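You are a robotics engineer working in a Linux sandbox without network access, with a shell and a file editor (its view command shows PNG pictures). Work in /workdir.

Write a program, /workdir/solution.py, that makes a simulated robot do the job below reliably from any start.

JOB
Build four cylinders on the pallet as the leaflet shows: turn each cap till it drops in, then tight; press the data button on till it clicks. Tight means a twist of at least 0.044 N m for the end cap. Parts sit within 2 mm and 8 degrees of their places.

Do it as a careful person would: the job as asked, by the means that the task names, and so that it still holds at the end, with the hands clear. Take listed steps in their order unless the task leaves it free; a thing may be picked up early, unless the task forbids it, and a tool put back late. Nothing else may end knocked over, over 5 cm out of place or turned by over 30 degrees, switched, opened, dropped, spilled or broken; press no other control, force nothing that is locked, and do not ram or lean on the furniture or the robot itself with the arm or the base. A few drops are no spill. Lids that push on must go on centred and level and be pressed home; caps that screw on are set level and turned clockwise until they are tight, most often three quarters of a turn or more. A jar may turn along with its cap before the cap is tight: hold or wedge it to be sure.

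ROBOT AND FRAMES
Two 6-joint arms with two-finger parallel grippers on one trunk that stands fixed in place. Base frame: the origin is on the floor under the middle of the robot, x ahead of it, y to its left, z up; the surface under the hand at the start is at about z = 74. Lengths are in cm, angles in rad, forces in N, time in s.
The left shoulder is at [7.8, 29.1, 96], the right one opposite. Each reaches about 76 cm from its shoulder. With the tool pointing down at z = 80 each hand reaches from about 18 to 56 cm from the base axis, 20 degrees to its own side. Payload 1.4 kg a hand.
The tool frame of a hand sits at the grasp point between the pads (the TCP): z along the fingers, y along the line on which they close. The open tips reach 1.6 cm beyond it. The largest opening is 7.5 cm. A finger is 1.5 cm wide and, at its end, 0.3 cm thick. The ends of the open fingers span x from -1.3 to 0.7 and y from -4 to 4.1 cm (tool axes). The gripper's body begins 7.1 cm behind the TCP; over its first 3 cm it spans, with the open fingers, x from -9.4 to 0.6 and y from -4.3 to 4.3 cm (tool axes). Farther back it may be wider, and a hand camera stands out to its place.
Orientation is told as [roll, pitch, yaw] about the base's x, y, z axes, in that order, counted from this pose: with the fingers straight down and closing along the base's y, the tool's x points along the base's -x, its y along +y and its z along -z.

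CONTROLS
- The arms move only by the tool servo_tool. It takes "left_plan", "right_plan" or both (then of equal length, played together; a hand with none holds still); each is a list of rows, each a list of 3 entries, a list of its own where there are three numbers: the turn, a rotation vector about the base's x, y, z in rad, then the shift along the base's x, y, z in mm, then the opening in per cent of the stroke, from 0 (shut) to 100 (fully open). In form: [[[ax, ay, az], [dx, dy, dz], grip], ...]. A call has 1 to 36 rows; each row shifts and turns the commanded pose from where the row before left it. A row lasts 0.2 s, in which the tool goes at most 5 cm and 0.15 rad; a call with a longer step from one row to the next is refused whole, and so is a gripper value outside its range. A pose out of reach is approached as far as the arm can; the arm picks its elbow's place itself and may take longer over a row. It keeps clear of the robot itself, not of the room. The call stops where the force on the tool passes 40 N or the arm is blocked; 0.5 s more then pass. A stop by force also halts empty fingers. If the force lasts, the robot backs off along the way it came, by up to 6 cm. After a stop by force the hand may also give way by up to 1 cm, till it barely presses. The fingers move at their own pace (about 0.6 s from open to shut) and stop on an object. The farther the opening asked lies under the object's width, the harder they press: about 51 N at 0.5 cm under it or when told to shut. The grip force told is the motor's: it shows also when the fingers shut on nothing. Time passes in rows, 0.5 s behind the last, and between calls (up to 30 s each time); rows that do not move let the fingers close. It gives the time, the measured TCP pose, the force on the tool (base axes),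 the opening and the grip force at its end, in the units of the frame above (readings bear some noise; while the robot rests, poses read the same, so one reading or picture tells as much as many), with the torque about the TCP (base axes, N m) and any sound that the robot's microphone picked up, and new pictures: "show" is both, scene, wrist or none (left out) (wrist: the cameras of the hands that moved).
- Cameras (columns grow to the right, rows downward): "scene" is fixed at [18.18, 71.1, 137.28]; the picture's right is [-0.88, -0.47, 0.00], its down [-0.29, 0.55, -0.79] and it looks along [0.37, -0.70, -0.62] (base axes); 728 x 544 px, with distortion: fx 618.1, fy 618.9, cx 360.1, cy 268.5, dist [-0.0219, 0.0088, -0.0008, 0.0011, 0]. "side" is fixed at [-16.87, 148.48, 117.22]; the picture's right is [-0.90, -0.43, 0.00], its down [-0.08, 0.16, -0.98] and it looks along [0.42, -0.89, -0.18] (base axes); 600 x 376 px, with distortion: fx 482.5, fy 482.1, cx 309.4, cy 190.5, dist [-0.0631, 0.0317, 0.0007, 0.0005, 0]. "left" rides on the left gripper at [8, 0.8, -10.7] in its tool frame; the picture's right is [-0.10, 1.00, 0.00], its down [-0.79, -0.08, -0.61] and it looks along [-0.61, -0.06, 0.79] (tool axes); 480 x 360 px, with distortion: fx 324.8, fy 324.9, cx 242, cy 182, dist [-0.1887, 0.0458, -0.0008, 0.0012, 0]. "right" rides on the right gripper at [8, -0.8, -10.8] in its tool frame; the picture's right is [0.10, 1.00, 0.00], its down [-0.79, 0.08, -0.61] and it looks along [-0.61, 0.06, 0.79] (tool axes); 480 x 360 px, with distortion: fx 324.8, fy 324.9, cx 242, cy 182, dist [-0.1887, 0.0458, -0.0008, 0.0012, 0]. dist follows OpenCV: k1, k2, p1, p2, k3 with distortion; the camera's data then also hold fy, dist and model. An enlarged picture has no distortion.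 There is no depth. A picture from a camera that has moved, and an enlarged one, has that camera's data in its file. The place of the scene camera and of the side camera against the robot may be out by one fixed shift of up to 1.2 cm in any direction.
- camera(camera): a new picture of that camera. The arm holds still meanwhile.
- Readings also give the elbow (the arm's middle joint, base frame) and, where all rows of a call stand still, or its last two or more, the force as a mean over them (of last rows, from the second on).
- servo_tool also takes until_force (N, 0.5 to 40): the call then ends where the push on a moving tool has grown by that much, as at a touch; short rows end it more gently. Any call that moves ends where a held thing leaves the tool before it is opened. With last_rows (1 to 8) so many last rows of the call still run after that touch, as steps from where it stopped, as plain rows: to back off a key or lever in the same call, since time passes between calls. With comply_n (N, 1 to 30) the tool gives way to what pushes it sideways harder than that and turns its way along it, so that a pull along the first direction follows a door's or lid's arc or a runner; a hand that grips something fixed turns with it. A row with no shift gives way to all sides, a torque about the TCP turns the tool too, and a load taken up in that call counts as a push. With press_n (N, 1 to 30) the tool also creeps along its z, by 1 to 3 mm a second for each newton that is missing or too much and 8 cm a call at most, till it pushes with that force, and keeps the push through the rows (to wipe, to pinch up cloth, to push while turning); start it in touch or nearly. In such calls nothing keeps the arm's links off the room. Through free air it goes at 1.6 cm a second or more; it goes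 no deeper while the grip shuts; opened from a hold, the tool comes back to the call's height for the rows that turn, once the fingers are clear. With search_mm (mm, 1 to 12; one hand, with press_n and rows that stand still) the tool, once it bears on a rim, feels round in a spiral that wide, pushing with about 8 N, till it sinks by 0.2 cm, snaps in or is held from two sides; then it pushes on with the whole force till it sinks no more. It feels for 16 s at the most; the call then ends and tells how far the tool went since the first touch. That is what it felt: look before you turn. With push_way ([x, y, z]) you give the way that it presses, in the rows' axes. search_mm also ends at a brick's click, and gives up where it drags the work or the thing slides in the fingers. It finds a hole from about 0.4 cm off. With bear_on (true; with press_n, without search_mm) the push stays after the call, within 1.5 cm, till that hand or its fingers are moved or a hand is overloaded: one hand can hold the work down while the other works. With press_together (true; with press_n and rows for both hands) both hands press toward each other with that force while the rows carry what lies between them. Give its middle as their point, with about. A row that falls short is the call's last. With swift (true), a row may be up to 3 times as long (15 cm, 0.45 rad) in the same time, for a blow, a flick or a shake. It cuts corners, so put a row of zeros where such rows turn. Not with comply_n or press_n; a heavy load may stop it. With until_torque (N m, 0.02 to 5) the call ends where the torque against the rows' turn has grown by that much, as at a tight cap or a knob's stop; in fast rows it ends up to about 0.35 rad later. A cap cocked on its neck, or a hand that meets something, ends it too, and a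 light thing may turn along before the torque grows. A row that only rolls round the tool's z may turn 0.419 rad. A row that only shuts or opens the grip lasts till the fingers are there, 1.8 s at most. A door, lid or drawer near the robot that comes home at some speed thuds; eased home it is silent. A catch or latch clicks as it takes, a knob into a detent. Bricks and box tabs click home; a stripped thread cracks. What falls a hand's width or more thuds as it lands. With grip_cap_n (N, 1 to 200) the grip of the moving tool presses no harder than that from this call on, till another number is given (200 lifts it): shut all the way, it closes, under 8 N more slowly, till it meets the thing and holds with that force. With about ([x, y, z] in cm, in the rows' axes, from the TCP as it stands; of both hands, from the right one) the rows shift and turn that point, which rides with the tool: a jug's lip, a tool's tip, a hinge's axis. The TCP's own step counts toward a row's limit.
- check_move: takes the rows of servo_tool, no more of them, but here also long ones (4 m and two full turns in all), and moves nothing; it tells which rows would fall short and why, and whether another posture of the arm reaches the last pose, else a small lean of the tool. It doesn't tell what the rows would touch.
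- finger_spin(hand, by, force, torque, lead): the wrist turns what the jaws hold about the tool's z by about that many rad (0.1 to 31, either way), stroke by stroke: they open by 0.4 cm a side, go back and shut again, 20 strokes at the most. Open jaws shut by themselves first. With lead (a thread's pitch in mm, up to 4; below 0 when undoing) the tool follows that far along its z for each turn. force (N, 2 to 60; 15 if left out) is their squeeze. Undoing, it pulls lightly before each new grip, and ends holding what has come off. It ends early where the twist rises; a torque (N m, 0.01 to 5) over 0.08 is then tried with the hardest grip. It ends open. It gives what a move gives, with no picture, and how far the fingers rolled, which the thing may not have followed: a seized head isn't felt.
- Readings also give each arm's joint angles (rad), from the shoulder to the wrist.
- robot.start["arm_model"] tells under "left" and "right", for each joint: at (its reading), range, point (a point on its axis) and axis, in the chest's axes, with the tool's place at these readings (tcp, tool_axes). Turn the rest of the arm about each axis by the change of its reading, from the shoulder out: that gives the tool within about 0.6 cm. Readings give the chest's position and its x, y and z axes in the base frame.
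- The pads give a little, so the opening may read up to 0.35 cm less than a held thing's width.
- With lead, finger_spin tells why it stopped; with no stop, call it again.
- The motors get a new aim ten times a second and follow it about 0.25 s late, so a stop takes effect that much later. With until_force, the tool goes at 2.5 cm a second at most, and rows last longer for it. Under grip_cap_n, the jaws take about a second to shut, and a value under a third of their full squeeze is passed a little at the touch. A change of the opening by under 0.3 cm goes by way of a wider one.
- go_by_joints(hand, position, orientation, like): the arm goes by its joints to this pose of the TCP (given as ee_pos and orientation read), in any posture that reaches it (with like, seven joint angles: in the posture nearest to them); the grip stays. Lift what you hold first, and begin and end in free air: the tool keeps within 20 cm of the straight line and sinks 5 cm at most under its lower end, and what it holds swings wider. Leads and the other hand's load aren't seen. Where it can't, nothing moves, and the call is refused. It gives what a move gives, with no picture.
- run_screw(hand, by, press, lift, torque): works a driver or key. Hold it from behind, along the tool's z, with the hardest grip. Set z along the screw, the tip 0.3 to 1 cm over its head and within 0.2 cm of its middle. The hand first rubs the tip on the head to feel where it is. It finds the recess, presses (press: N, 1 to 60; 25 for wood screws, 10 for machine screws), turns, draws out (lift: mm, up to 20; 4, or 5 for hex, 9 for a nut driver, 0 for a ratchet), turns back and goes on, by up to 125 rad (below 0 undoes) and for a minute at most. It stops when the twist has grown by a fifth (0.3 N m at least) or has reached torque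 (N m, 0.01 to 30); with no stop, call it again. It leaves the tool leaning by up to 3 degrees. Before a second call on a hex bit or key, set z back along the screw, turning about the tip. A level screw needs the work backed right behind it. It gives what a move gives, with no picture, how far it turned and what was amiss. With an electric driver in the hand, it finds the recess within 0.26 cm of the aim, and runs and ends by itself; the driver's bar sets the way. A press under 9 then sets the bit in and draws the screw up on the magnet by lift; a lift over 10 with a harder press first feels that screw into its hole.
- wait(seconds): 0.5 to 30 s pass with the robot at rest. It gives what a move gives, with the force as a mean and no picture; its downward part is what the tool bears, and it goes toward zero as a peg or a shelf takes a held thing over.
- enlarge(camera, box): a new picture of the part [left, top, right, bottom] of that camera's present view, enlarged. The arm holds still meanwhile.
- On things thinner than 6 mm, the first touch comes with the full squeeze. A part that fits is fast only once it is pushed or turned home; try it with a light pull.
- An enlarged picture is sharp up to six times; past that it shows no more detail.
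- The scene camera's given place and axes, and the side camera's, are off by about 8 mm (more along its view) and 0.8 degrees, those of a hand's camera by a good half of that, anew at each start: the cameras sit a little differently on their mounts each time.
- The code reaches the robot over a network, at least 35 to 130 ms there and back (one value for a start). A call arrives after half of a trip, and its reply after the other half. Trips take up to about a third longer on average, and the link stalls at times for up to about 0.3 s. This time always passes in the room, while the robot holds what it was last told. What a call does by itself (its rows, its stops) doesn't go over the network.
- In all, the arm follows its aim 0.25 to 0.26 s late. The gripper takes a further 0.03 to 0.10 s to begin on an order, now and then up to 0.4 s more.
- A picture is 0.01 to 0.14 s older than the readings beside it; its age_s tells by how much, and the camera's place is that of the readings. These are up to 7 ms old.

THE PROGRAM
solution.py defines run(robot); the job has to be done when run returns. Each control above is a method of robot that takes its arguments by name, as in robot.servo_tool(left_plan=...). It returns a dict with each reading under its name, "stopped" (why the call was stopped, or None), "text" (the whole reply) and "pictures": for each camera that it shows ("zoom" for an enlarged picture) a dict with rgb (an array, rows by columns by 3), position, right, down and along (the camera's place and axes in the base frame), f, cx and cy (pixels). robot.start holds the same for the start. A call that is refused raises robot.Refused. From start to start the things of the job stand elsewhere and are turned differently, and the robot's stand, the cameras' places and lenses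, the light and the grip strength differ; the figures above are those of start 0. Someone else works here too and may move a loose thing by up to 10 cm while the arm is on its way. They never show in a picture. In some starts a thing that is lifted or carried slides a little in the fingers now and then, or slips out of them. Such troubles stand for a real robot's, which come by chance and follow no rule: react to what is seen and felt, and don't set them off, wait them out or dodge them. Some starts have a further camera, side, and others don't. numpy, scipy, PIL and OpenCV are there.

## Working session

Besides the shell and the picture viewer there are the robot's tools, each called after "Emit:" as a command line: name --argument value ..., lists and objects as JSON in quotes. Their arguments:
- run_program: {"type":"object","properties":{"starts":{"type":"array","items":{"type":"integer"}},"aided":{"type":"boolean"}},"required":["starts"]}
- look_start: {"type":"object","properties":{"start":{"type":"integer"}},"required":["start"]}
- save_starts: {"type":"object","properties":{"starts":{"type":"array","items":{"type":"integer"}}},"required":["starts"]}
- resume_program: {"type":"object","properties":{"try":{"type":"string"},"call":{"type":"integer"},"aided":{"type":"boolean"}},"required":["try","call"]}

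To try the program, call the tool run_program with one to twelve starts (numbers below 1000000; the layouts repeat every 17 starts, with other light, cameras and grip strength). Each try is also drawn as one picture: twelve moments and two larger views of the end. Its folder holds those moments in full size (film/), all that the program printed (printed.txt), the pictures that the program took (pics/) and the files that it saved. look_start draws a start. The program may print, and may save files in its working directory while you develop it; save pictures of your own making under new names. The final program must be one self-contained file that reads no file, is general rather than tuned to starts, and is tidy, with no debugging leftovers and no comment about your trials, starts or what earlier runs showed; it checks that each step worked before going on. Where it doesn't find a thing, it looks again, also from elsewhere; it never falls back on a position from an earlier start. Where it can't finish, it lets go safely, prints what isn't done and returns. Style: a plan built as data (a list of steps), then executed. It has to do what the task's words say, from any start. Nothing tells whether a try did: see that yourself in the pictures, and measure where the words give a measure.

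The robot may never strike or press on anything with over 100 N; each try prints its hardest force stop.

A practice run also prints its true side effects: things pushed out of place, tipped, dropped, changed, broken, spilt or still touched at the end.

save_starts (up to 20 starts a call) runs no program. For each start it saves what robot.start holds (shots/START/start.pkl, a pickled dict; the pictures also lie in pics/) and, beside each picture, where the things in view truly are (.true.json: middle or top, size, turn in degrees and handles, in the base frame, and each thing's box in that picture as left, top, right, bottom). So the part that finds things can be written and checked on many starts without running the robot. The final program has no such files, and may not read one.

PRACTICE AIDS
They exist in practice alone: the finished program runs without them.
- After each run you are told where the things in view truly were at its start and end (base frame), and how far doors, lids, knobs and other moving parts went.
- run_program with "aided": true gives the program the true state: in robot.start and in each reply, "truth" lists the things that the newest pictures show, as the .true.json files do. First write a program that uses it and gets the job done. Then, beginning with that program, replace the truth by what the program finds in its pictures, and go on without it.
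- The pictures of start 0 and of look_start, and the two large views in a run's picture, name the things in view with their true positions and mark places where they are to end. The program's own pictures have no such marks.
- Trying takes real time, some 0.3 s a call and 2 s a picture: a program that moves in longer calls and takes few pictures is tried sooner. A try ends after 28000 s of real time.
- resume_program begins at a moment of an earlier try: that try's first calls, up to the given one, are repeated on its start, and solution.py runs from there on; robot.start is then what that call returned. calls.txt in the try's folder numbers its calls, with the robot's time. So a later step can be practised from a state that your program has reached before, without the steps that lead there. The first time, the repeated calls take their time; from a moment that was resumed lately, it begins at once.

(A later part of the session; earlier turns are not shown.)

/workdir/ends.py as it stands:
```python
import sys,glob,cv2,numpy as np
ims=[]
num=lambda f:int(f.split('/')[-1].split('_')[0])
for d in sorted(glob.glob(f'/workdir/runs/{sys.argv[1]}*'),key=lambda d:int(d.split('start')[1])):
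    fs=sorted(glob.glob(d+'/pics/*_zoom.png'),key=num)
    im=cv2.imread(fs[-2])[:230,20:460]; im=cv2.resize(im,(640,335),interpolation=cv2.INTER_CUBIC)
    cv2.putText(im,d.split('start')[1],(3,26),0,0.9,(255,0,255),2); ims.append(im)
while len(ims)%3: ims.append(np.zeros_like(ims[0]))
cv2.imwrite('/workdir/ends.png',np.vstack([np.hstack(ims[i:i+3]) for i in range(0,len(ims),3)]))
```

Emit:
run_program --starts '[152,153,154,155,156,157,158,159,160,161,162,163]'

```text
start 152: the program ran to its end; ended at 2856 s after 3599 calls; force stops 0; side effects: none; picture: runs/057_start152/film.png
truly, at the start (base frame, cm): workpiece pallet middle [48.8, -7.5, 76.4], turned 180.0 degrees; wide-bore barrel middle [62.8, 28.2, 75.2], turned -100.0 degrees; large piston middle [30.3, -1.2, 75.1], turned 15.0 degrees; coil spring middle [47.7, -19.4, 74.8], turned -164.0 degrees; narrow-bore barrel middle [39.6, 19.7, 75.2], turned 177.0 degrees; small piston middle [62.5, -18.6, 75.1], turned 15.0 degrees; coil spring middle [43.0, 5.3, 74.8], turned 27.0 degrees; wide-bore barrel middle [56.9, 17.4, 75.2], turned -136.0 degrees; large piston middle [33.1, 16.7, 75.1], turned 90.0 degrees; coil spring middle [34.6, -15.4, 74.8], turned -142.0 degrees; narrow-bore barrel middle [53.5, 6.4, 75.2], turned 166.0 degrees; small piston middle [29.2, 20.6, 75.1], turned 157.0 degrees; coil spring middle [38.8, -35.5, 74.8], turned -63.0 degrees; end cap middle [53.9, -37.4, 74.4], turned -125.0 degrees; end cap middle [72.0, -31.4, 74.4], turned 46.0 degrees; end cap middle [58.7, -7.2, 74.4], turned 2.0 degrees
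truly, at the end (base frame, cm): workpiece pallet middle [48.9, -7.5, 76.4], turned 180.0 degrees; wide-bore barrel middle [45.6, -13.1, 78.7], turned -165.0 degrees; large piston middle [45.6, -13.0, 78.8], turned -13.0 degrees; coil spring middle [45.6, -1.9, 79.0], turned -135.0 degrees; narrow-bore barrel middle [52.2, -13.1, 78.7], turned 135.0 degrees; small piston middle [45.6, -2.0, 78.8], turned 39.0 degrees; coil spring middle [52.2, -13.1, 79.0], turned -27.0 degrees; wide-bore barrel middle [52.2, -1.9, 78.7], turned -167.0 degrees; large piston middle [52.2, -1.9, 78.8], turned 49.0 degrees; coil spring middle [52.3, -2.0, 79.0], turned -149.0 degrees; narrow-bore barrel middle [45.6, -1.9, 78.7], turned -166.0 degrees; small piston middle [52.2, -13.1, 78.8], turned 106.0 degrees; coil spring middle [45.7, -13.0, 79.0], turned -70.0 degrees; end cap middle [52.2, -13.1, 80.0], turned -101.0 degrees; end cap middle [52.2, -1.9, 80.0], turned 83.0 degrees; end cap middle [58.7, -7.2, 74.4], turned 2.0 degrees
end cap at pocket 1: the end cap is not where it was seen
end cap at pocket 3: the end cap is not where it was seen
end cap at pocket 2: the end cap is not where it was seen
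end cap at pocket 2: no end cap was found
end cap at pocket 2: no end cap was found
end cap at pocket 2: no end cap was found
end cap at pocket 2: no end cap was found
end cap at pocket 2: no end cap was found
end cap at pocket 2: no end cap was found
end cap at pocket 2: no end cap was found
Not done: end cap at pocket 2; end cap at pocket 2

start 153: the program ran to its end; ended at 1105 s after 1015 calls; force stops 0; side effects: none; picture: runs/057_start153/film.png
truly, at the start (base frame, cm): workpiece pallet middle [55.2, 6.6, 76.4], turned 92.0 degrees; wide-bore barrel middle [32.4, 19.8, 75.2], turned -121.0 degrees; large piston middle [40.6, 29.1, 75.1], turned -40.0 degrees; coil spring middle [52.4, 28.6, 74.8], turned 38.0 degrees; narrow-bore barrel middle [59.0, 36.9, 75.2], turned -32.0 degrees; small piston middle [36.5, -8.8, 75.1], turned -24.0 degrees; coil spring middle [32.4, -12.5, 74.8], turned -18.0 degrees; wide-bore barrel middle [39.6, 13.9, 75.2], turned 171.0 degrees; large piston middle [46.3, 16.5, 75.1], turned 153.0 degrees; coil spring middle [38.1, 2.9, 74.8], turned 24.0 degrees; narrow-bore barrel middle [61.6, 21.0, 75.2], turned 63.0 degrees; small piston middle [27.7, 27.6, 75.1], turned 104.0 degrees; coil spring middle [54.2, -12.4, 74.8], turned -50.0 degrees; end cap middle [60.3, -19.8, 74.4], turned 6.0 degrees; end cap middle [50.4, -4.2, 74.4], turned 40.0 degrees; end cap middle [42.3, -11.1, 74.4], turned -89.0 degrees
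truly, at the end (base frame, cm): workpiece pallet middle [55.2, 6.5, 76.4], turned 92.0 degrees; wide-bore barrel middle [49.6, 9.7, 78.7], turned -126.0 degrees; large piston middle [49.6, 9.6, 78.8], turned -84.0 degrees; coil spring middle [49.6, 9.6, 79.0], turned -2.0 degrees; narrow-bore barrel middle [60.7, 10.1, 78.7], turned -115.0 degrees; small piston middle [60.7, 10.1, 78.8], turned -1.0 degrees; coil spring middle [61.1, 3.4, 79.0], turned 7.0 degrees; wide-bore barrel middle [61.0, 3.4, 78.7], turned 165.0 degrees; large piston middle [61.0, 3.4, 78.8], turned 138.0 degrees; coil spring middle [60.8, 10.1, 79.0], turned 34.0 degrees; narrow-bore barrel middle [49.8, 3.1, 78.7], turned 26.0 degrees; small piston middle [49.9, 3.1, 78.8], turned 112.0 degrees; coil spring middle [49.8, 3.1, 79.0], turned -45.0 degrees; end cap middle [61.0, 3.4, 80.0], turned 52.0 degrees; end cap middle [49.6, 9.7, 80.0], turned -6.0 degrees; end cap middle [49.8, 3.1, 80.0], turned -83.0 degrees

start 154: the program ran to its end; ended at 1270 s after 1136 calls; force stops 0; side effects: none; picture: runs/057_start154/film.png
truly, at the start (base frame, cm): workpiece pallet middle [38.8, 2.5, 76.4], turned 180.0 degrees; wide-bore barrel middle [59.3, 31.4, 75.2], turned 114.0 degrees; large piston middle [27.4, 3.2, 75.1], turned -11.0 degrees; coil spring middle [41.3, -16.9, 74.8], turned -116.0 degrees; narrow-bore barrel middle [49.9, -1.1, 75.2], turned -154.0 degrees; small piston middle [31.2, 21.0, 75.1], turned -62.0 degrees; coil spring middle [24.6, 10.5, 74.8], turned -156.0 degrees; wide-bore barrel middle [39.3, 24.8, 75.2], turned 6.0 degrees; large piston middle [35.5, 16.0, 75.1], turned -171.0 degrees; coil spring middle [52.3, -24.5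, 74.8], turned -53.0 degrees; narrow-bore barrel middle [31.3, 35.1, 75.2], turned 41.0 degrees; small piston middle [48.7, 14.5, 75.1], turned -66.0 degrees; coil spring middle [24.4, -4.3, 74.8], turned -3.0 degrees; end cap middle [41.7, -29.7, 74.4], turned 56.0 degrees; end cap middle [25.6, -10.3, 74.4], turned 16.0 degrees; end cap middle [27.9, -26.3, 74.4], turned 64.0 degrees
truly, at the end (base frame, cm): workpiece pallet middle [38.8, 2.5, 76.4], turned -180.0 degrees; wide-bore barrel middle [35.5, -3.0, 78.7], turned 54.0 degrees; large piston middle [35.5, -3.0, 78.8], turned -35.0 degrees; coil spring middle [42.2, -3.1, 79.0], turned -90.0 degrees; narrow-bore barrel middle [42.1, -3.0, 78.7], turned -70.0 degrees; small piston middle [35.4, 8.1, 78.8], turned -90.0 degrees; coil spring middle [35.4, 8.1, 79.0], turned -122.0 degrees; wide-bore barrel middle [42.1, 8.0, 78.7], turned -51.0 degrees; large piston middle [42.1, 8.0, 78.8], turned 151.0 degrees; coil spring middle [35.7, -3.1, 79.0], turned -10.0 degrees; narrow-bore barrel middle [35.5, 8.1, 78.7], turned 15.0 degrees; small piston middle [42.2, -3.1, 78.8], turned -48.0 degrees; coil spring middle [42.1, 7.8, 79.0], turned 13.0 degrees; end cap middle [42.1, -3.0, 80.0], turned 58.0 degrees; end cap middle [42.1, 8.0, 80.0], turned -43.0 degrees; end cap middle [35.5, -3.0, 80.0], turned 48.0 degrees

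start 155: the program ran to its end; ended at 1435 s after 1109 calls; force stops 0; side effects: none; picture: runs/057_start155/film.png
truly, at the start (base frame, cm): workpiece pallet middle [58.0, -9.3, 76.4], turned -174.0 degrees; wide-bore barrel middle [41.8, 6.0, 75.2], turned 60.0 degrees; large piston middle [39.9, -16.7, 75.1], turned -110.0 degrees; coil spring middle [52.4, 10.7, 74.8], turned 158.0 degrees; narrow-bore barrel middle [64.7, 23.3, 75.2], turned 112.0 degrees; small piston middle [46.1, -24.4, 75.1], turned 18.0 degrees; coil spring middle [54.4, -32.6, 74.8], turned 121.0 degrees; wide-bore barrel middle [52.1, 18.6, 75.2], turned 149.0 degrees; large piston middle [33.0, -19.5, 75.1], turned 27.0 degrees; coil spring middle [37.3, -32.6, 74.8], turned 11.0 degrees; narrow-bore barrel middle [34.9, 17.3, 75.2], turned 93.0 degrees; small piston middle [53.3, 6.3, 75.1], turned 170.0 degrees; coil spring middle [33.8, -11.3, 74.8], turned -152.0 degrees; end cap middle [44.1, -30.3, 74.4], turned 0.0 degrees; end cap middle [53.6, -38.9, 74.4], turned 6.0 degrees; end cap middle [41.0, -37.9, 74.4], turned -123.0 degrees
truly, at the end (base frame, cm): workpiece pallet middle [58.0, -9.3, 76.4], turned -174.0 degrees; wide-bore barrel middle [55.4, -15.1, 78.7], turned 14.0 degrees; large piston middle [55.4, -15.1, 78.8], turned -133.0 degrees; coil spring middle [60.8, -3.5, 79.0], turned 148.0 degrees; narrow-bore barrel middle [62.0, -14.4, 78.7], turned 42.0 degrees; small piston middle [54.2, -4.0, 78.8], turned 23.0 degrees; wide-bore barrel middle [60.7, -3.4, 78.7], turned 87.0 degrees; large piston middle [60.7, -3.4, 78.8], turned -3.0 degrees; narrow-bore barrel middle [54.2, -4.0, 78.7], turned 48.0 degrees; small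 piston middle [61.9, -14.4, 78.8], turned 110.0 degrees; coil spring middle [62.0, -14.4, 79.0], turned 176.0 degrees; end cap middle [55.4, -15.1, 80.0], turned -3.0 degrees; end cap middle [60.7, -3.4, 80.0], turned -30.0 degrees; end cap middle [62.0, -14.4, 80.0], turned 160.0 degrees; end cap middle [54.2, -4.0, 80.0], turned -174.0 degrees; data button middle [58.0, -9.3, 78.9], turned 91.0 degrees

start 156: the program ran to its end; ended at 1383 s after 1224 calls; force stops 0; side effects: none; picture: runs/057_start156/film.png
truly, at the start (base frame, cm): workpiece pallet middle [41.6, -3.3, 76.4], turned 178.0 degrees; wide-bore barrel middle [58.8, 15.9, 75.2], turned 78.0 degrees; large piston middle [35.5, 22.7, 75.1], turned 34.0 degrees; coil spring middle [60.4, -14.9, 74.8], turned -24.0 degrees; narrow-bore barrel middle [52.6, 14.1, 75.2], turned -174.0 degrees; small piston middle [31.6, -5.0, 75.1], turned -169.0 degrees; coil spring middle [34.4, -39.0, 74.8], turned -102.0 degrees; wide-bore barrel middle [40.7, 20.9, 75.2], turned 95.0 degrees; large piston middle [32.0, -11.5, 75.1], turned 103.0 degrees; coil spring middle [56.0, -15.0, 74.8], turned 88.0 degrees; narrow-bore barrel middle [39.2, 11.4, 75.2], turned -78.0 degrees; small piston middle [32.9, 18.4, 75.1], turned -133.0 degrees; coil spring middle [28.1, -19.0, 74.8], turned -149.0 degrees; end cap middle [54.8, 0.3, 74.4], turned 7.0 degrees; end cap middle [48.5, -26.1, 74.4], turned -100.0 degrees; end cap middle [36.3, -19.4, 74.4], turned -170.0 degrees
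truly, at the end (base frame, cm): workpiece pallet middle [41.6, -3.3, 76.4], turned 178.0 degrees; wide-bore barrel middle [38.2, -8.8, 78.7], turned 22.0 degrees; large piston middle [45.1, 2.1, 78.8], turned 8.0 degrees; coil spring middle [38.5, 2.3, 79.0], turned -20.0 degrees; narrow-bore barrel middle [38.5, 2.3, 78.7], turned 126.0 degrees; small piston middle [44.9, -9.0, 78.8], turned 168.0 degrees; coil spring middle [38.2, -8.7, 79.0], turned -43.0 degrees; wide-bore barrel middle [45.1, 2.1, 78.7], turned 55.0 degrees; large piston middle [38.2, -8.8, 78.8], turned 106.0 degrees; coil spring middle [45.0, 2.2, 79.0], turned 81.0 degrees; narrow-bore barrel middle [44.8, -9.0, 78.7], turned -109.0 degrees; small piston middle [38.6, 2.3, 78.8], turned -173.0 degrees; coil spring middle [44.8, -9.0, 79.0], turned 177.0 degrees; end cap middle [45.1, 2.1, 80.0], turned 47.0 degrees; end cap middle [38.5, 2.3, 80.0], turned -112.0 degrees; end cap middle [44.8, -9.0, 80.0], turned 131.0 degrees

start 157: the program ran to its end; ended at 1407 s after 1203 calls; force stops 0; side effects: none; picture: runs/057_start157/film.png
truly, at the start (base frame, cm): workpiece pallet middle [53.7, 7.3, 76.4], turned 96.0 degrees; wide-bore barrel middle [46.2, 18.3, 75.2], turned 16.0 degrees; large piston middle [40.5, 17.9, 75.1], turned 114.0 degrees; coil spring middle [40.4, -30.3, 74.8], turned -169.0 degrees; narrow-bore barrel middle [31.2, 6.9, 75.2], turned 90.0 degrees; small piston middle [36.8, 26.8, 75.1], turned -71.0 degrees; coil spring middle [55.9, -17.3, 74.8], turned 38.0 degrees; wide-bore barrel middle [51.3, 25.6, 75.2], turned -87.0 degrees; large piston middle [39.7, -4.1, 75.1], turned -122.0 degrees; coil spring middle [29.8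, 20.5, 74.8], turned -135.0 degrees; narrow-bore barrel middle [68.4, 27.1, 75.2], turned -157.0 degrees; small piston middle [59.7, 19.7, 75.1], turned 64.0 degrees; coil spring middle [48.1, -5.0, 74.8], turned -3.0 degrees; end cap middle [33.2, -28.1, 74.4], turned 121.0 degrees; end cap middle [37.4, -19.0, 74.4], turned -149.0 degrees; end cap middle [33.6, -3.5, 74.4], turned -107.0 degrees
truly, at the end (base frame, cm): workpiece pallet middle [53.8, 7.3, 76.4], turned 95.0 degrees; wide-bore barrel middle [59.5, 4.6, 78.7], turned -36.0 degrees; large piston middle [59.6, 4.6, 78.8], turned 69.0 degrees; coil spring middle [59.5, 4.4, 79.0], turned -119.0 degrees; narrow-bore barrel middle [48.6, 3.5, 78.7], turned 74.0 degrees; small piston middle [48.6, 3.5, 78.8], turned -128.0 degrees; coil spring middle [48.6, 3.6, 79.0], turned 34.0 degrees; wide-bore barrel middle [48.0, 10.0, 78.7], turned -130.0 degrees; large piston middle [48.0, 10.0, 78.8], turned -111.0 degrees; coil spring middle [48.1, 10.1, 79.0], turned -147.0 degrees; narrow-bore barrel middle [59.0, 11.1, 78.7], turned 165.0 degrees; coil spring middle [59.0, 11.1, 79.0], turned 9.0 degrees; end cap middle [59.5, 4.6, 80.0], turned -24.0 degrees; end cap middle [59.0, 11.1, 80.0], turned -174.0 degrees; end cap middle [48.0, 10.0, 80.0], turned -117.0 degrees; end cap middle [48.6, 3.5, 80.0], turned 55.0 degrees

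start 158: the program ran to its end; ended at 1000 s after 955 calls; force stops 0; side effects: none; picture: runs/057_start158/film.png
truly, at the start (base frame, cm): workpiece pallet middle [38.3, -8.9, 76.4], turned 0.0 degrees; wide-bore barrel middle [39.9, 7.8, 75.2], turned -160.0 degrees; large piston middle [20.5, -17.5, 75.1], turned -20.0 degrees; coil spring middle [46.7, 3.7, 74.8], turned 42.0 degrees; narrow-bore barrel middle [53.6, 9.8, 75.2], turned -147.0 degrees; small piston middle [30.5, 7.6, 75.1], turned -8.0 degrees; coil spring middle [38.9, -41.7, 74.8], turned 119.0 degrees; wide-bore barrel middle [20.7, -11.0, 75.2], turned 87.0 degrees; large piston middle [30.3, 13.0, 75.1], turned -146.0 degrees; coil spring middle [45.9, -21.5, 74.8], turned -101.0 degrees; narrow-bore barrel middle [50.4, -6.8, 75.2], turned 159.0 degrees; small piston middle [23.5, 10.9, 75.1], turned 93.0 degrees; coil spring middle [30.3, -33.9, 74.8], turned -22.0 degrees; end cap middle [40.8, -27.4, 74.4], turned -167.0 degrees; end cap middle [43.9, -36.0, 74.4], turned 108.0 degrees; end cap middle [51.5, -18.2, 74.4], turned 54.0 degrees
truly, at the end (base frame, cm): workpiece pallet middle [38.3, -8.9, 76.4], turned 0.0 degrees; wide-bore barrel middle [41.7, -3.3, 78.7], turned 173.0 degrees; large piston middle [35.0, -14.4, 78.8], turned -39.0 degrees; coil spring middle [41.8, -3.5, 79.0], turned -12.0 degrees; narrow-bore barrel middle [35.1, -3.4, 78.7], turned 168.0 degrees; small piston middle [41.6, -14.5, 78.8], turned -50.0 degrees; wide-bore barrel middle [35.0, -14.4, 78.7], turned 43.0 degrees; large piston middle [41.7, -3.3, 78.8], turned 178.0 degrees; coil spring middle [41.6, -14.5, 79.0], turned -86.0 degrees; narrow-bore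 barrel middle [41.6, -14.5, 78.7], turned 175.0 degrees; small piston middle [35.1, -3.4, 78.8], turned 66.0 degrees; coil spring middle [35.0, -14.3, 79.0], turned -27.0 degrees; end cap middle [41.7, -3.3, 80.0], turned -179.0 degrees; end cap middle [35.0, -14.4, 80.0], turned 165.0 degrees; end cap middle [41.6, -14.5, 80.0], turned 71.0 degrees; end cap middle [35.1, -3.4, 80.0], turned -66.0 degrees

start 159: the program ran to its end; ended at 971 s after 862 calls; force stops 0; side effects: none; picture: runs/057_start159/film.png
truly, at the start (base frame, cm): workpiece pallet middle [42.9, -1.1, 76.4], turned -177.0 degrees; wide-bore barrel middle [29.9, 6.3, 75.2], turned 125.0 degrees; large piston middle [49.7, 24.1, 75.1], turned 159.0 degrees; coil spring middle [58.4, -2.9, 74.8], turned -20.0 degrees; narrow-bore barrel middle [54.6, -8.4, 75.2], turned -178.0 degrees; small piston middle [60.0, -9.2, 75.1], turned 94.0 degrees; coil spring middle [24.0, -12.7, 74.8], turned -72.0 degrees; wide-bore barrel middle [40.9, 20.5, 75.2], turned -52.0 degrees; large piston middle [59.0, 22.9, 75.1], turned -37.0 degrees; coil spring middle [34.2, -27.7, 74.8], turned 108.0 degrees; narrow-bore barrel middle [46.9, -24.3, 75.2], turned -18.0 degrees; small piston middle [51.2, 19.3, 75.1], turned 86.0 degrees; coil spring middle [50.4, -13.7, 74.8], turned 49.0 degrees; end cap middle [54.6, -23.6, 74.4], turned -80.0 degrees; end cap middle [29.0, -30.1, 74.4], turned 111.0 degrees; end cap middle [63.3, -23.0, 74.4], turned -2.0 degrees
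truly, at the end (base frame, cm): workpiece pallet middle [42.9, -1.1, 76.4], turned -177.0 degrees; wide-bore barrel middle [39.9, -6.7, 78.7], turned 62.0 degrees; large piston middle [39.9, -6.8, 78.8], turned 72.0 degrees; coil spring middle [45.9, 4.6, 79.0], turned -15.0 degrees; narrow-bore barrel middle [39.4, 4.3, 78.7], turned 179.0 degrees; small piston middle [46.5, -6.4, 78.8], turned 94.0 degrees; coil spring middle [39.4, 4.3, 79.0], turned -51.0 degrees; wide-bore barrel middle [46.0, 4.5, 78.7], turned -79.0 degrees; large piston middle [46.0, 4.5, 78.8], turned -75.0 degrees; coil spring middle [46.5, -6.4, 79.0], turned 126.0 degrees; narrow-bore barrel middle [46.5, -6.4, 78.7], turned 5.0 degrees; small piston middle [39.4, 4.3, 78.8], turned 41.0 degrees; coil spring middle [40.1, -6.9, 79.0], turned 33.0 degrees; end cap middle [39.4, 4.3, 80.0], turned -43.0 degrees; end cap middle [39.9, -6.7, 80.0], turned 65.0 degrees; end cap middle [46.0, 4.5, 80.0], turned 25.0 degrees

start 160: the program ran to its end; ended at 1338 s after 1320 calls; force stops 0; side effects: none; picture: runs/057_start160/film.png
truly, at the start (base frame, cm): workpiece pallet middle [44.4, 13.4, 76.4], turned 173.0 degrees; wide-bore barrel middle [29.4, 18.8, 75.2], turned 148.0 degrees; large piston middle [49.2, 39.4, 75.1], turned 54.0 degrees; coil spring middle [38.3, -19.9, 74.8], turned 38.0 degrees; narrow-bore barrel middle [20.8, 15.0, 75.2], turned 49.0 degrees; small piston middle [25.1, 30.2, 75.1], turned -83.0 degrees; coil spring middle [36.3, -15.0, 74.8], turned -1.0 degrees; wide-bore barrel middle [47.3, 28.3, 75.2], turned 64.0 degrees; large piston middle [28.5, 13.5, 75.1], turned -178.0 degrees; coil spring middle [43.2, -3.8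, 74.8], turned -101.0 degrees; narrow-bore barrel middle [26.3, 36.6, 75.2], turned 137.0 degrees; small piston middle [29.0, 3.8, 75.1], turned -91.0 degrees; coil spring middle [40.1, -14.5, 74.8], turned -110.0 degrees; end cap middle [24.9, -1.4, 74.4], turned 22.0 degrees; end cap middle [23.3, -13.4, 74.4], turned 86.0 degrees; end cap middle [20.2, 7.9, 74.4], turned -117.0 degrees
truly, at the end (base frame, cm): workpiece pallet middle [44.3, 13.4, 76.4], turned 173.0 degrees; wide-bore barrel middle [40.5, 8.3, 78.7], turned 159.0 degrees; large piston middle [40.4, 8.3, 78.8], turned 9.0 degrees; coil spring middle [40.5, 8.4, 79.0], turned 13.0 degrees; narrow-bore barrel middle [41.8, 19.2, 78.7], turned 35.0 degrees; small piston middle [41.8, 19.2, 78.8], turned -87.0 degrees; coil spring middle [48.3, 18.3, 79.0], turned 66.0 degrees; wide-bore barrel middle [48.4, 18.5, 78.7], turned 48.0 degrees; large piston middle [48.4, 18.4, 78.8], turned -163.0 degrees; coil spring middle [47.1, 7.5, 79.0], turned -95.0 degrees; narrow-bore barrel middle [47.1, 7.4, 78.7], turned 41.0 degrees; small piston middle [47.0, 7.5, 78.8], turned -83.0 degrees; coil spring middle [41.8, 19.2, 79.0], turned -103.0 degrees; end cap middle [48.4, 18.5, 80.0], turned 30.0 degrees; end cap middle [47.1, 7.4, 80.0], turned 146.0 degrees; end cap middle [41.8, 19.2, 80.0], turned -88.0 degrees
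spring at pocket 1: the spring is not where it was seen

start 161: the program ran to its end; ended at 1299 s after 1083 calls; force stops 0; side effects: none; picture: runs/057_start161/film.png
truly, at the start (base frame, cm): workpiece pallet middle [38.8, -2.5, 76.4], turned 180.0 degrees; wide-bore barrel middle [52.1, 2.4, 75.2], turned 167.0 degrees; large piston middle [22.3, 15.6, 75.1], turned 166.0 degrees; coil spring middle [40.7, -24.0, 74.8], turned -121.0 degrees; narrow-bore barrel middle [50.2, 13.0, 75.2], turned -164.0 degrees; small piston middle [32.8, 23.5, 75.1], turned 50.0 degrees; coil spring middle [21.9, -21.1, 74.8], turned 165.0 degrees; wide-bore barrel middle [36.8, -17.6, 75.2], turned 87.0 degrees; large piston middle [22.5, 2.4, 75.1], turned 87.0 degrees; coil spring middle [36.7, -22.9, 74.8], turned 78.0 degrees; narrow-bore barrel middle [51.5, -7.6, 75.2], turned -66.0 degrees; small piston middle [35.2, 16.3, 75.1], turned 149.0 degrees; coil spring middle [53.3, -13.0, 74.8], turned -95.0 degrees; end cap middle [24.3, -14.3, 74.4], turned 105.0 degrees; end cap middle [47.7, -17.9, 74.4], turned 67.0 degrees; end cap middle [34.4, 11.0, 74.4], turned 110.0 degrees
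truly, at the end (base frame, cm): workpiece pallet middle [38.9, -2.5, 76.4], turned 179.0 degrees; wide-bore barrel middle [42.3, 3.0, 78.7], turned 121.0 degrees; large piston middle [42.4, 3.0, 78.8], turned 147.0 degrees; coil spring middle [42.2, -8.1, 79.0], turned -117.0 degrees; narrow-bore barrel middle [35.7, 3.1, 78.7], turned 148.0 degrees; small piston middle [42.2, -8.0, 78.8], turned 1.0 degrees; coil spring middle [35.5, -8.1, 79.0], turned 159.0 degrees; wide-bore barrel middle [35.6, -8.0, 78.7], turned 86.0 degrees; large piston middle [35.6, -8.1, 78.8], turned 112.0 degrees; coil spring middle [35.7, 3.0, 79.0], turned 103.0 degrees; narrow-bore barrel middle [42.2, -8.0, 78.7], turned -126.0 degrees; small piston middle [35.7, 3.0, 78.8], turned 123.0 degrees; end cap middle [42.3, 3.0, 80.0], turned 123.0 degrees; end cap middle [42.2, -8.0, 80.0], turned -109.0 degrees; end cap middle [35.6, -8.0, 80.0], turned 104.0 degrees; end cap middle [35.7, 3.1, 80.0], turned -91.0 degrees

start 162: the program ran to its end; ended at 1119 s after 1049 calls; force stops 0; side effects: none; picture: runs/057_start162/film.png
truly, at the start (base frame, cm): workpiece pallet middle [34.6, 1.5, 76.4], turned 2.0 degrees; wide-bore barrel middle [37.9, 26.3, 75.2], turned 56.0 degrees; large piston middle [28.4, 19.0, 75.1], turned 149.0 degrees; coil spring middle [23.4, -20.6, 74.8], turned -116.0 degrees; narrow-bore barrel middle [35.4, 18.0, 75.2], turned 169.0 degrees; small piston middle [43.8, 10.6, 75.1], turned 83.0 degrees; coil spring middle [49.7, -5.7, 74.8], turned -9.0 degrees; wide-bore barrel middle [55.1, 24.2, 75.2], turned 78.0 degrees; large piston middle [54.8, 7.8, 75.1], turned -77.0 degrees; coil spring middle [40.3, -27.1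, 74.8], turned -78.0 degrees; narrow-bore barrel middle [44.4, 19.5, 75.2], turned 81.0 degrees; small piston middle [23.5, 17.3, 75.1], turned 146.0 degrees; coil spring middle [48.0, -25.3, 74.8], turned 140.0 degrees; end cap middle [38.9, -32.9, 74.4], turned 28.0 degrees; end cap middle [28.7, -13.6, 74.4], turned 57.0 degrees; end cap middle [40.9, -17.8, 74.4], turned -72.0 degrees
truly, at the end (base frame, cm): workpiece pallet middle [34.7, 1.5, 76.4], turned 2.0 degrees; wide-bore barrel middle [31.6, -4.1, 78.7], turned 45.0 degrees; large piston middle [37.9, 7.0, 78.8], turned 153.0 degrees; coil spring middle [31.2, 7.0, 79.0], turned -108.0 degrees; narrow-bore barrel middle [38.2, -3.9, 78.7], turned 127.0 degrees; small piston middle [31.2, 6.9, 78.8], turned 105.0 degrees; coil spring middle [31.7, -4.2, 79.0], turned 27.0 degrees; wide-bore barrel middle [37.9, 7.1, 78.7], turned 27.0 degrees; large piston middle [31.6, -4.2, 78.8], turned -130.0 degrees; coil spring middle [38.2, -3.9, 79.0], turned -60.0 degrees; narrow-bore barrel middle [31.2, 6.9, 78.7], turned 17.0 degrees; small piston middle [38.2, -3.9, 78.8], turned 96.0 degrees; coil spring middle [37.9, 7.0, 79.0], turned 177.0 degrees; end cap middle [31.6, -4.1, 80.0], turned 62.0 degrees; end cap middle [31.2, 6.9, 80.0], turned 28.0 degrees; end cap middle [38.2, -3.9, 80.0], turned -114.0 degrees

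start 163: the program ran to its end; ended at 1075 s after 1006 calls; force stops 0; side effects: none; picture: runs/057_start163/film.png
truly, at the start (base frame, cm): workpiece pallet middle [38.5, -1.0, 76.4], turned -171.0 degrees; wide-bore barrel middle [27.2, 20.6, 75.2], turned 83.0 degrees; large piston middle [26.9, 3.5, 75.1], turned -82.0 degrees; coil spring middle [33.3, 21.9, 74.8], turned -148.0 degrees; narrow-bore barrel middle [55.7, 32.5, 75.2], turned -136.0 degrees; small piston middle [27.4, 27.2, 75.1], turned -106.0 degrees; coil spring middle [38.9, -20.7, 74.8], turned 157.0 degrees; wide-bore barrel middle [38.5, 23.5, 75.2], turned 92.0 degrees; large piston middle [59.6, 24.6, 75.1], turned 85.0 degrees; coil spring middle [22.0, -3.1, 74.8], turned -136.0 degrees; narrow-bore barrel middle [46.0, 20.1, 75.2], turned 87.0 degrees; small piston middle [29.3, 37.6, 75.1], turned 67.0 degrees; coil spring middle [18.9, 1.0, 74.8], turned 156.0 degrees; end cap middle [43.4, -33.2, 74.4], turned 91.0 degrees; end cap middle [51.7, -21.4, 74.4], turned -100.0 degrees; end cap middle [49.9, 2.9, 74.4], turned -15.0 degrees
truly, at the end (base frame, cm): workpiece pallet middle [38.5, -1.0, 76.4], turned -171.0 degrees; wide-bore barrel middle [36.2, -7.1, 78.7], turned 56.0 degrees; large piston middle [36.1, -7.1, 78.8], turned -109.0 degrees; coil spring middle [40.8, 5.2, 79.0], turned -166.0 degrees; narrow-bore barrel middle [34.4, 3.9, 78.7], turned 167.0 degrees; small piston middle [34.3, 4.0, 78.8], turned -128.0 degrees; coil spring middle [42.7, -6.0, 79.0], turned 157.0 degrees; wide-bore barrel middle [40.9, 4.9, 78.7], turned 60.0 degrees; large piston middle [40.9, 5.0, 78.8], turned 51.0 degrees; coil spring middle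 [34.4, 4.0, 79.0], turned 174.0 degrees; narrow-bore barrel middle [42.7, -6.0, 78.7], turned 26.0 degrees; small piston middle [42.7, -5.9, 78.8], turned -53.0 degrees; coil spring middle [36.3, -7.1, 79.0], turned 133.0 degrees; end cap middle [34.4, 3.9, 80.0], turned 158.0 degrees; end cap middle [42.7, -6.0, 80.0], turned -79.0 degrees; end cap middle [40.9, 4.9, 80.0], turned -56.0 degrees
wide-bore barrel at pocket 2: the wide-bore barrel is not where it was seen
```

```bash
cd /workdir && cmp solution.py runs/057_start163/solution.py && echo "solution.py is the one that ran" && timeout 60 python3 ends.py 057; python3 - <<'E'
P={153:[(52,165),(-6,-126),(-83,26)],154:[(58,-70),(-43,-51),(48,54)],155:[(-3,14),(-30,87),(160,42),(-174,48)],
156:[(47,55),(-112,126),(131,-109)],157:[(-24,-36),(-174,165),(-117,-130),(55,74)],158:[(-179,173),(165,43),(71,175),(-66,168)],
159:[(-43,179),(65,62),(25,-79)],160:[(30,48),(146,41),(-88,35)],161:[(123,121),(-109,-126),(104,86),(-91,148)],
162:[(62,45),(28,17),(-114,127)],163:[(158,167),(-79,26),(-56,60)]}
for k,v in P.items(): print(k,[(c-b+60)%120-60 for c,b in v])
E
grep -l "Not done" runs/057_*/printed.txt
```

```text
solution.py is the one that ran
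153 [7, 0, 11]
154 [8, 8, -6]
155 [-17, 3, -2, 18]
156 [-8, 2, 0]
157 [12, 21, 13, -19]
158 [8, 2, 16, 6]
159 [18, 3, -16]
160 [-18, -15, -3]
161 [2, 17, 18, 1]
162 [17, 11, -1]
163 [-9, 15, 4]
runs/057_start152/printed.txt
```

View /workdir/ends.png

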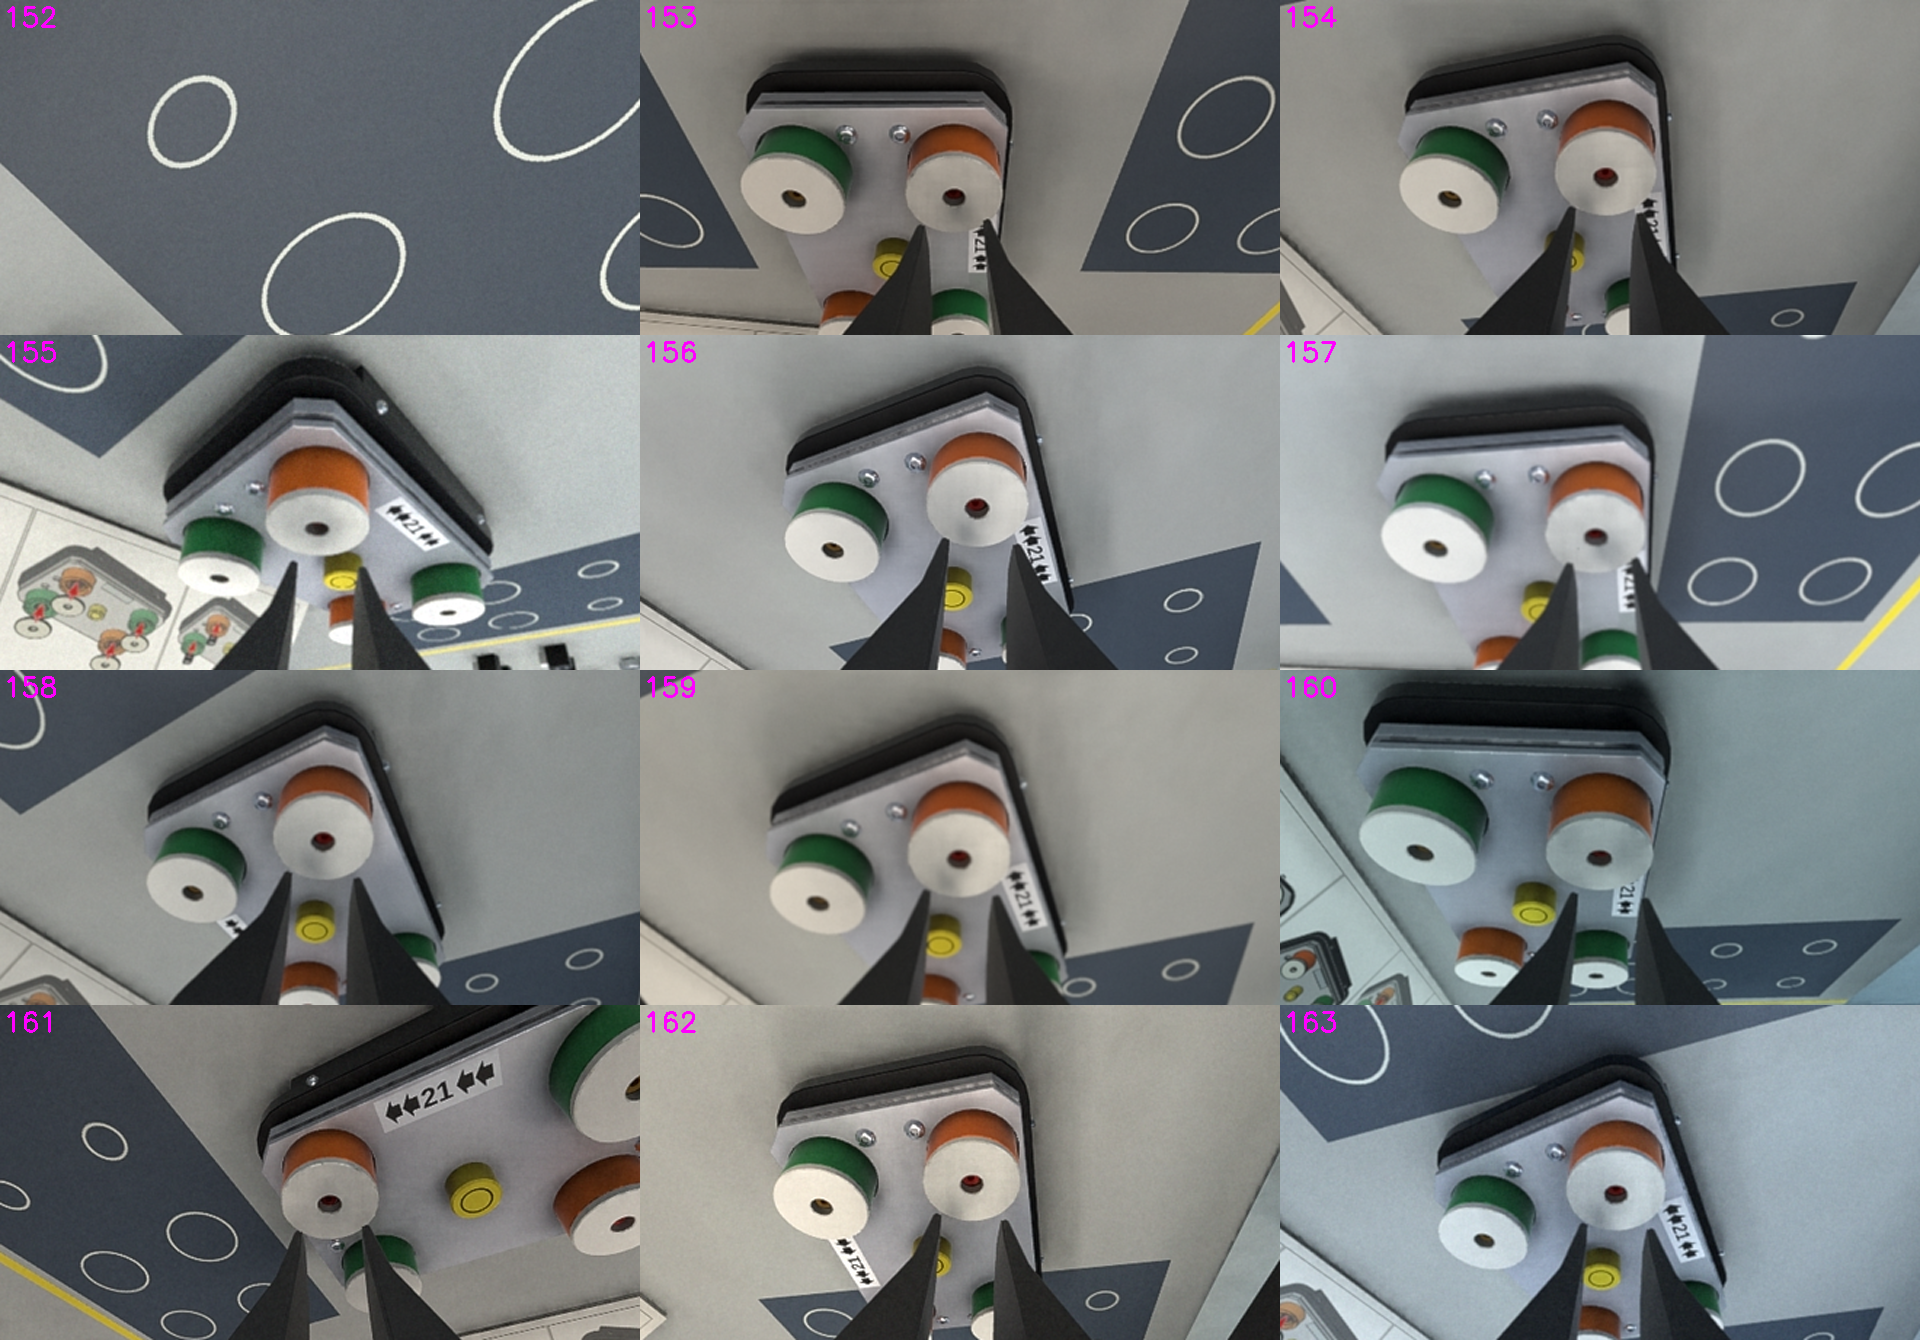

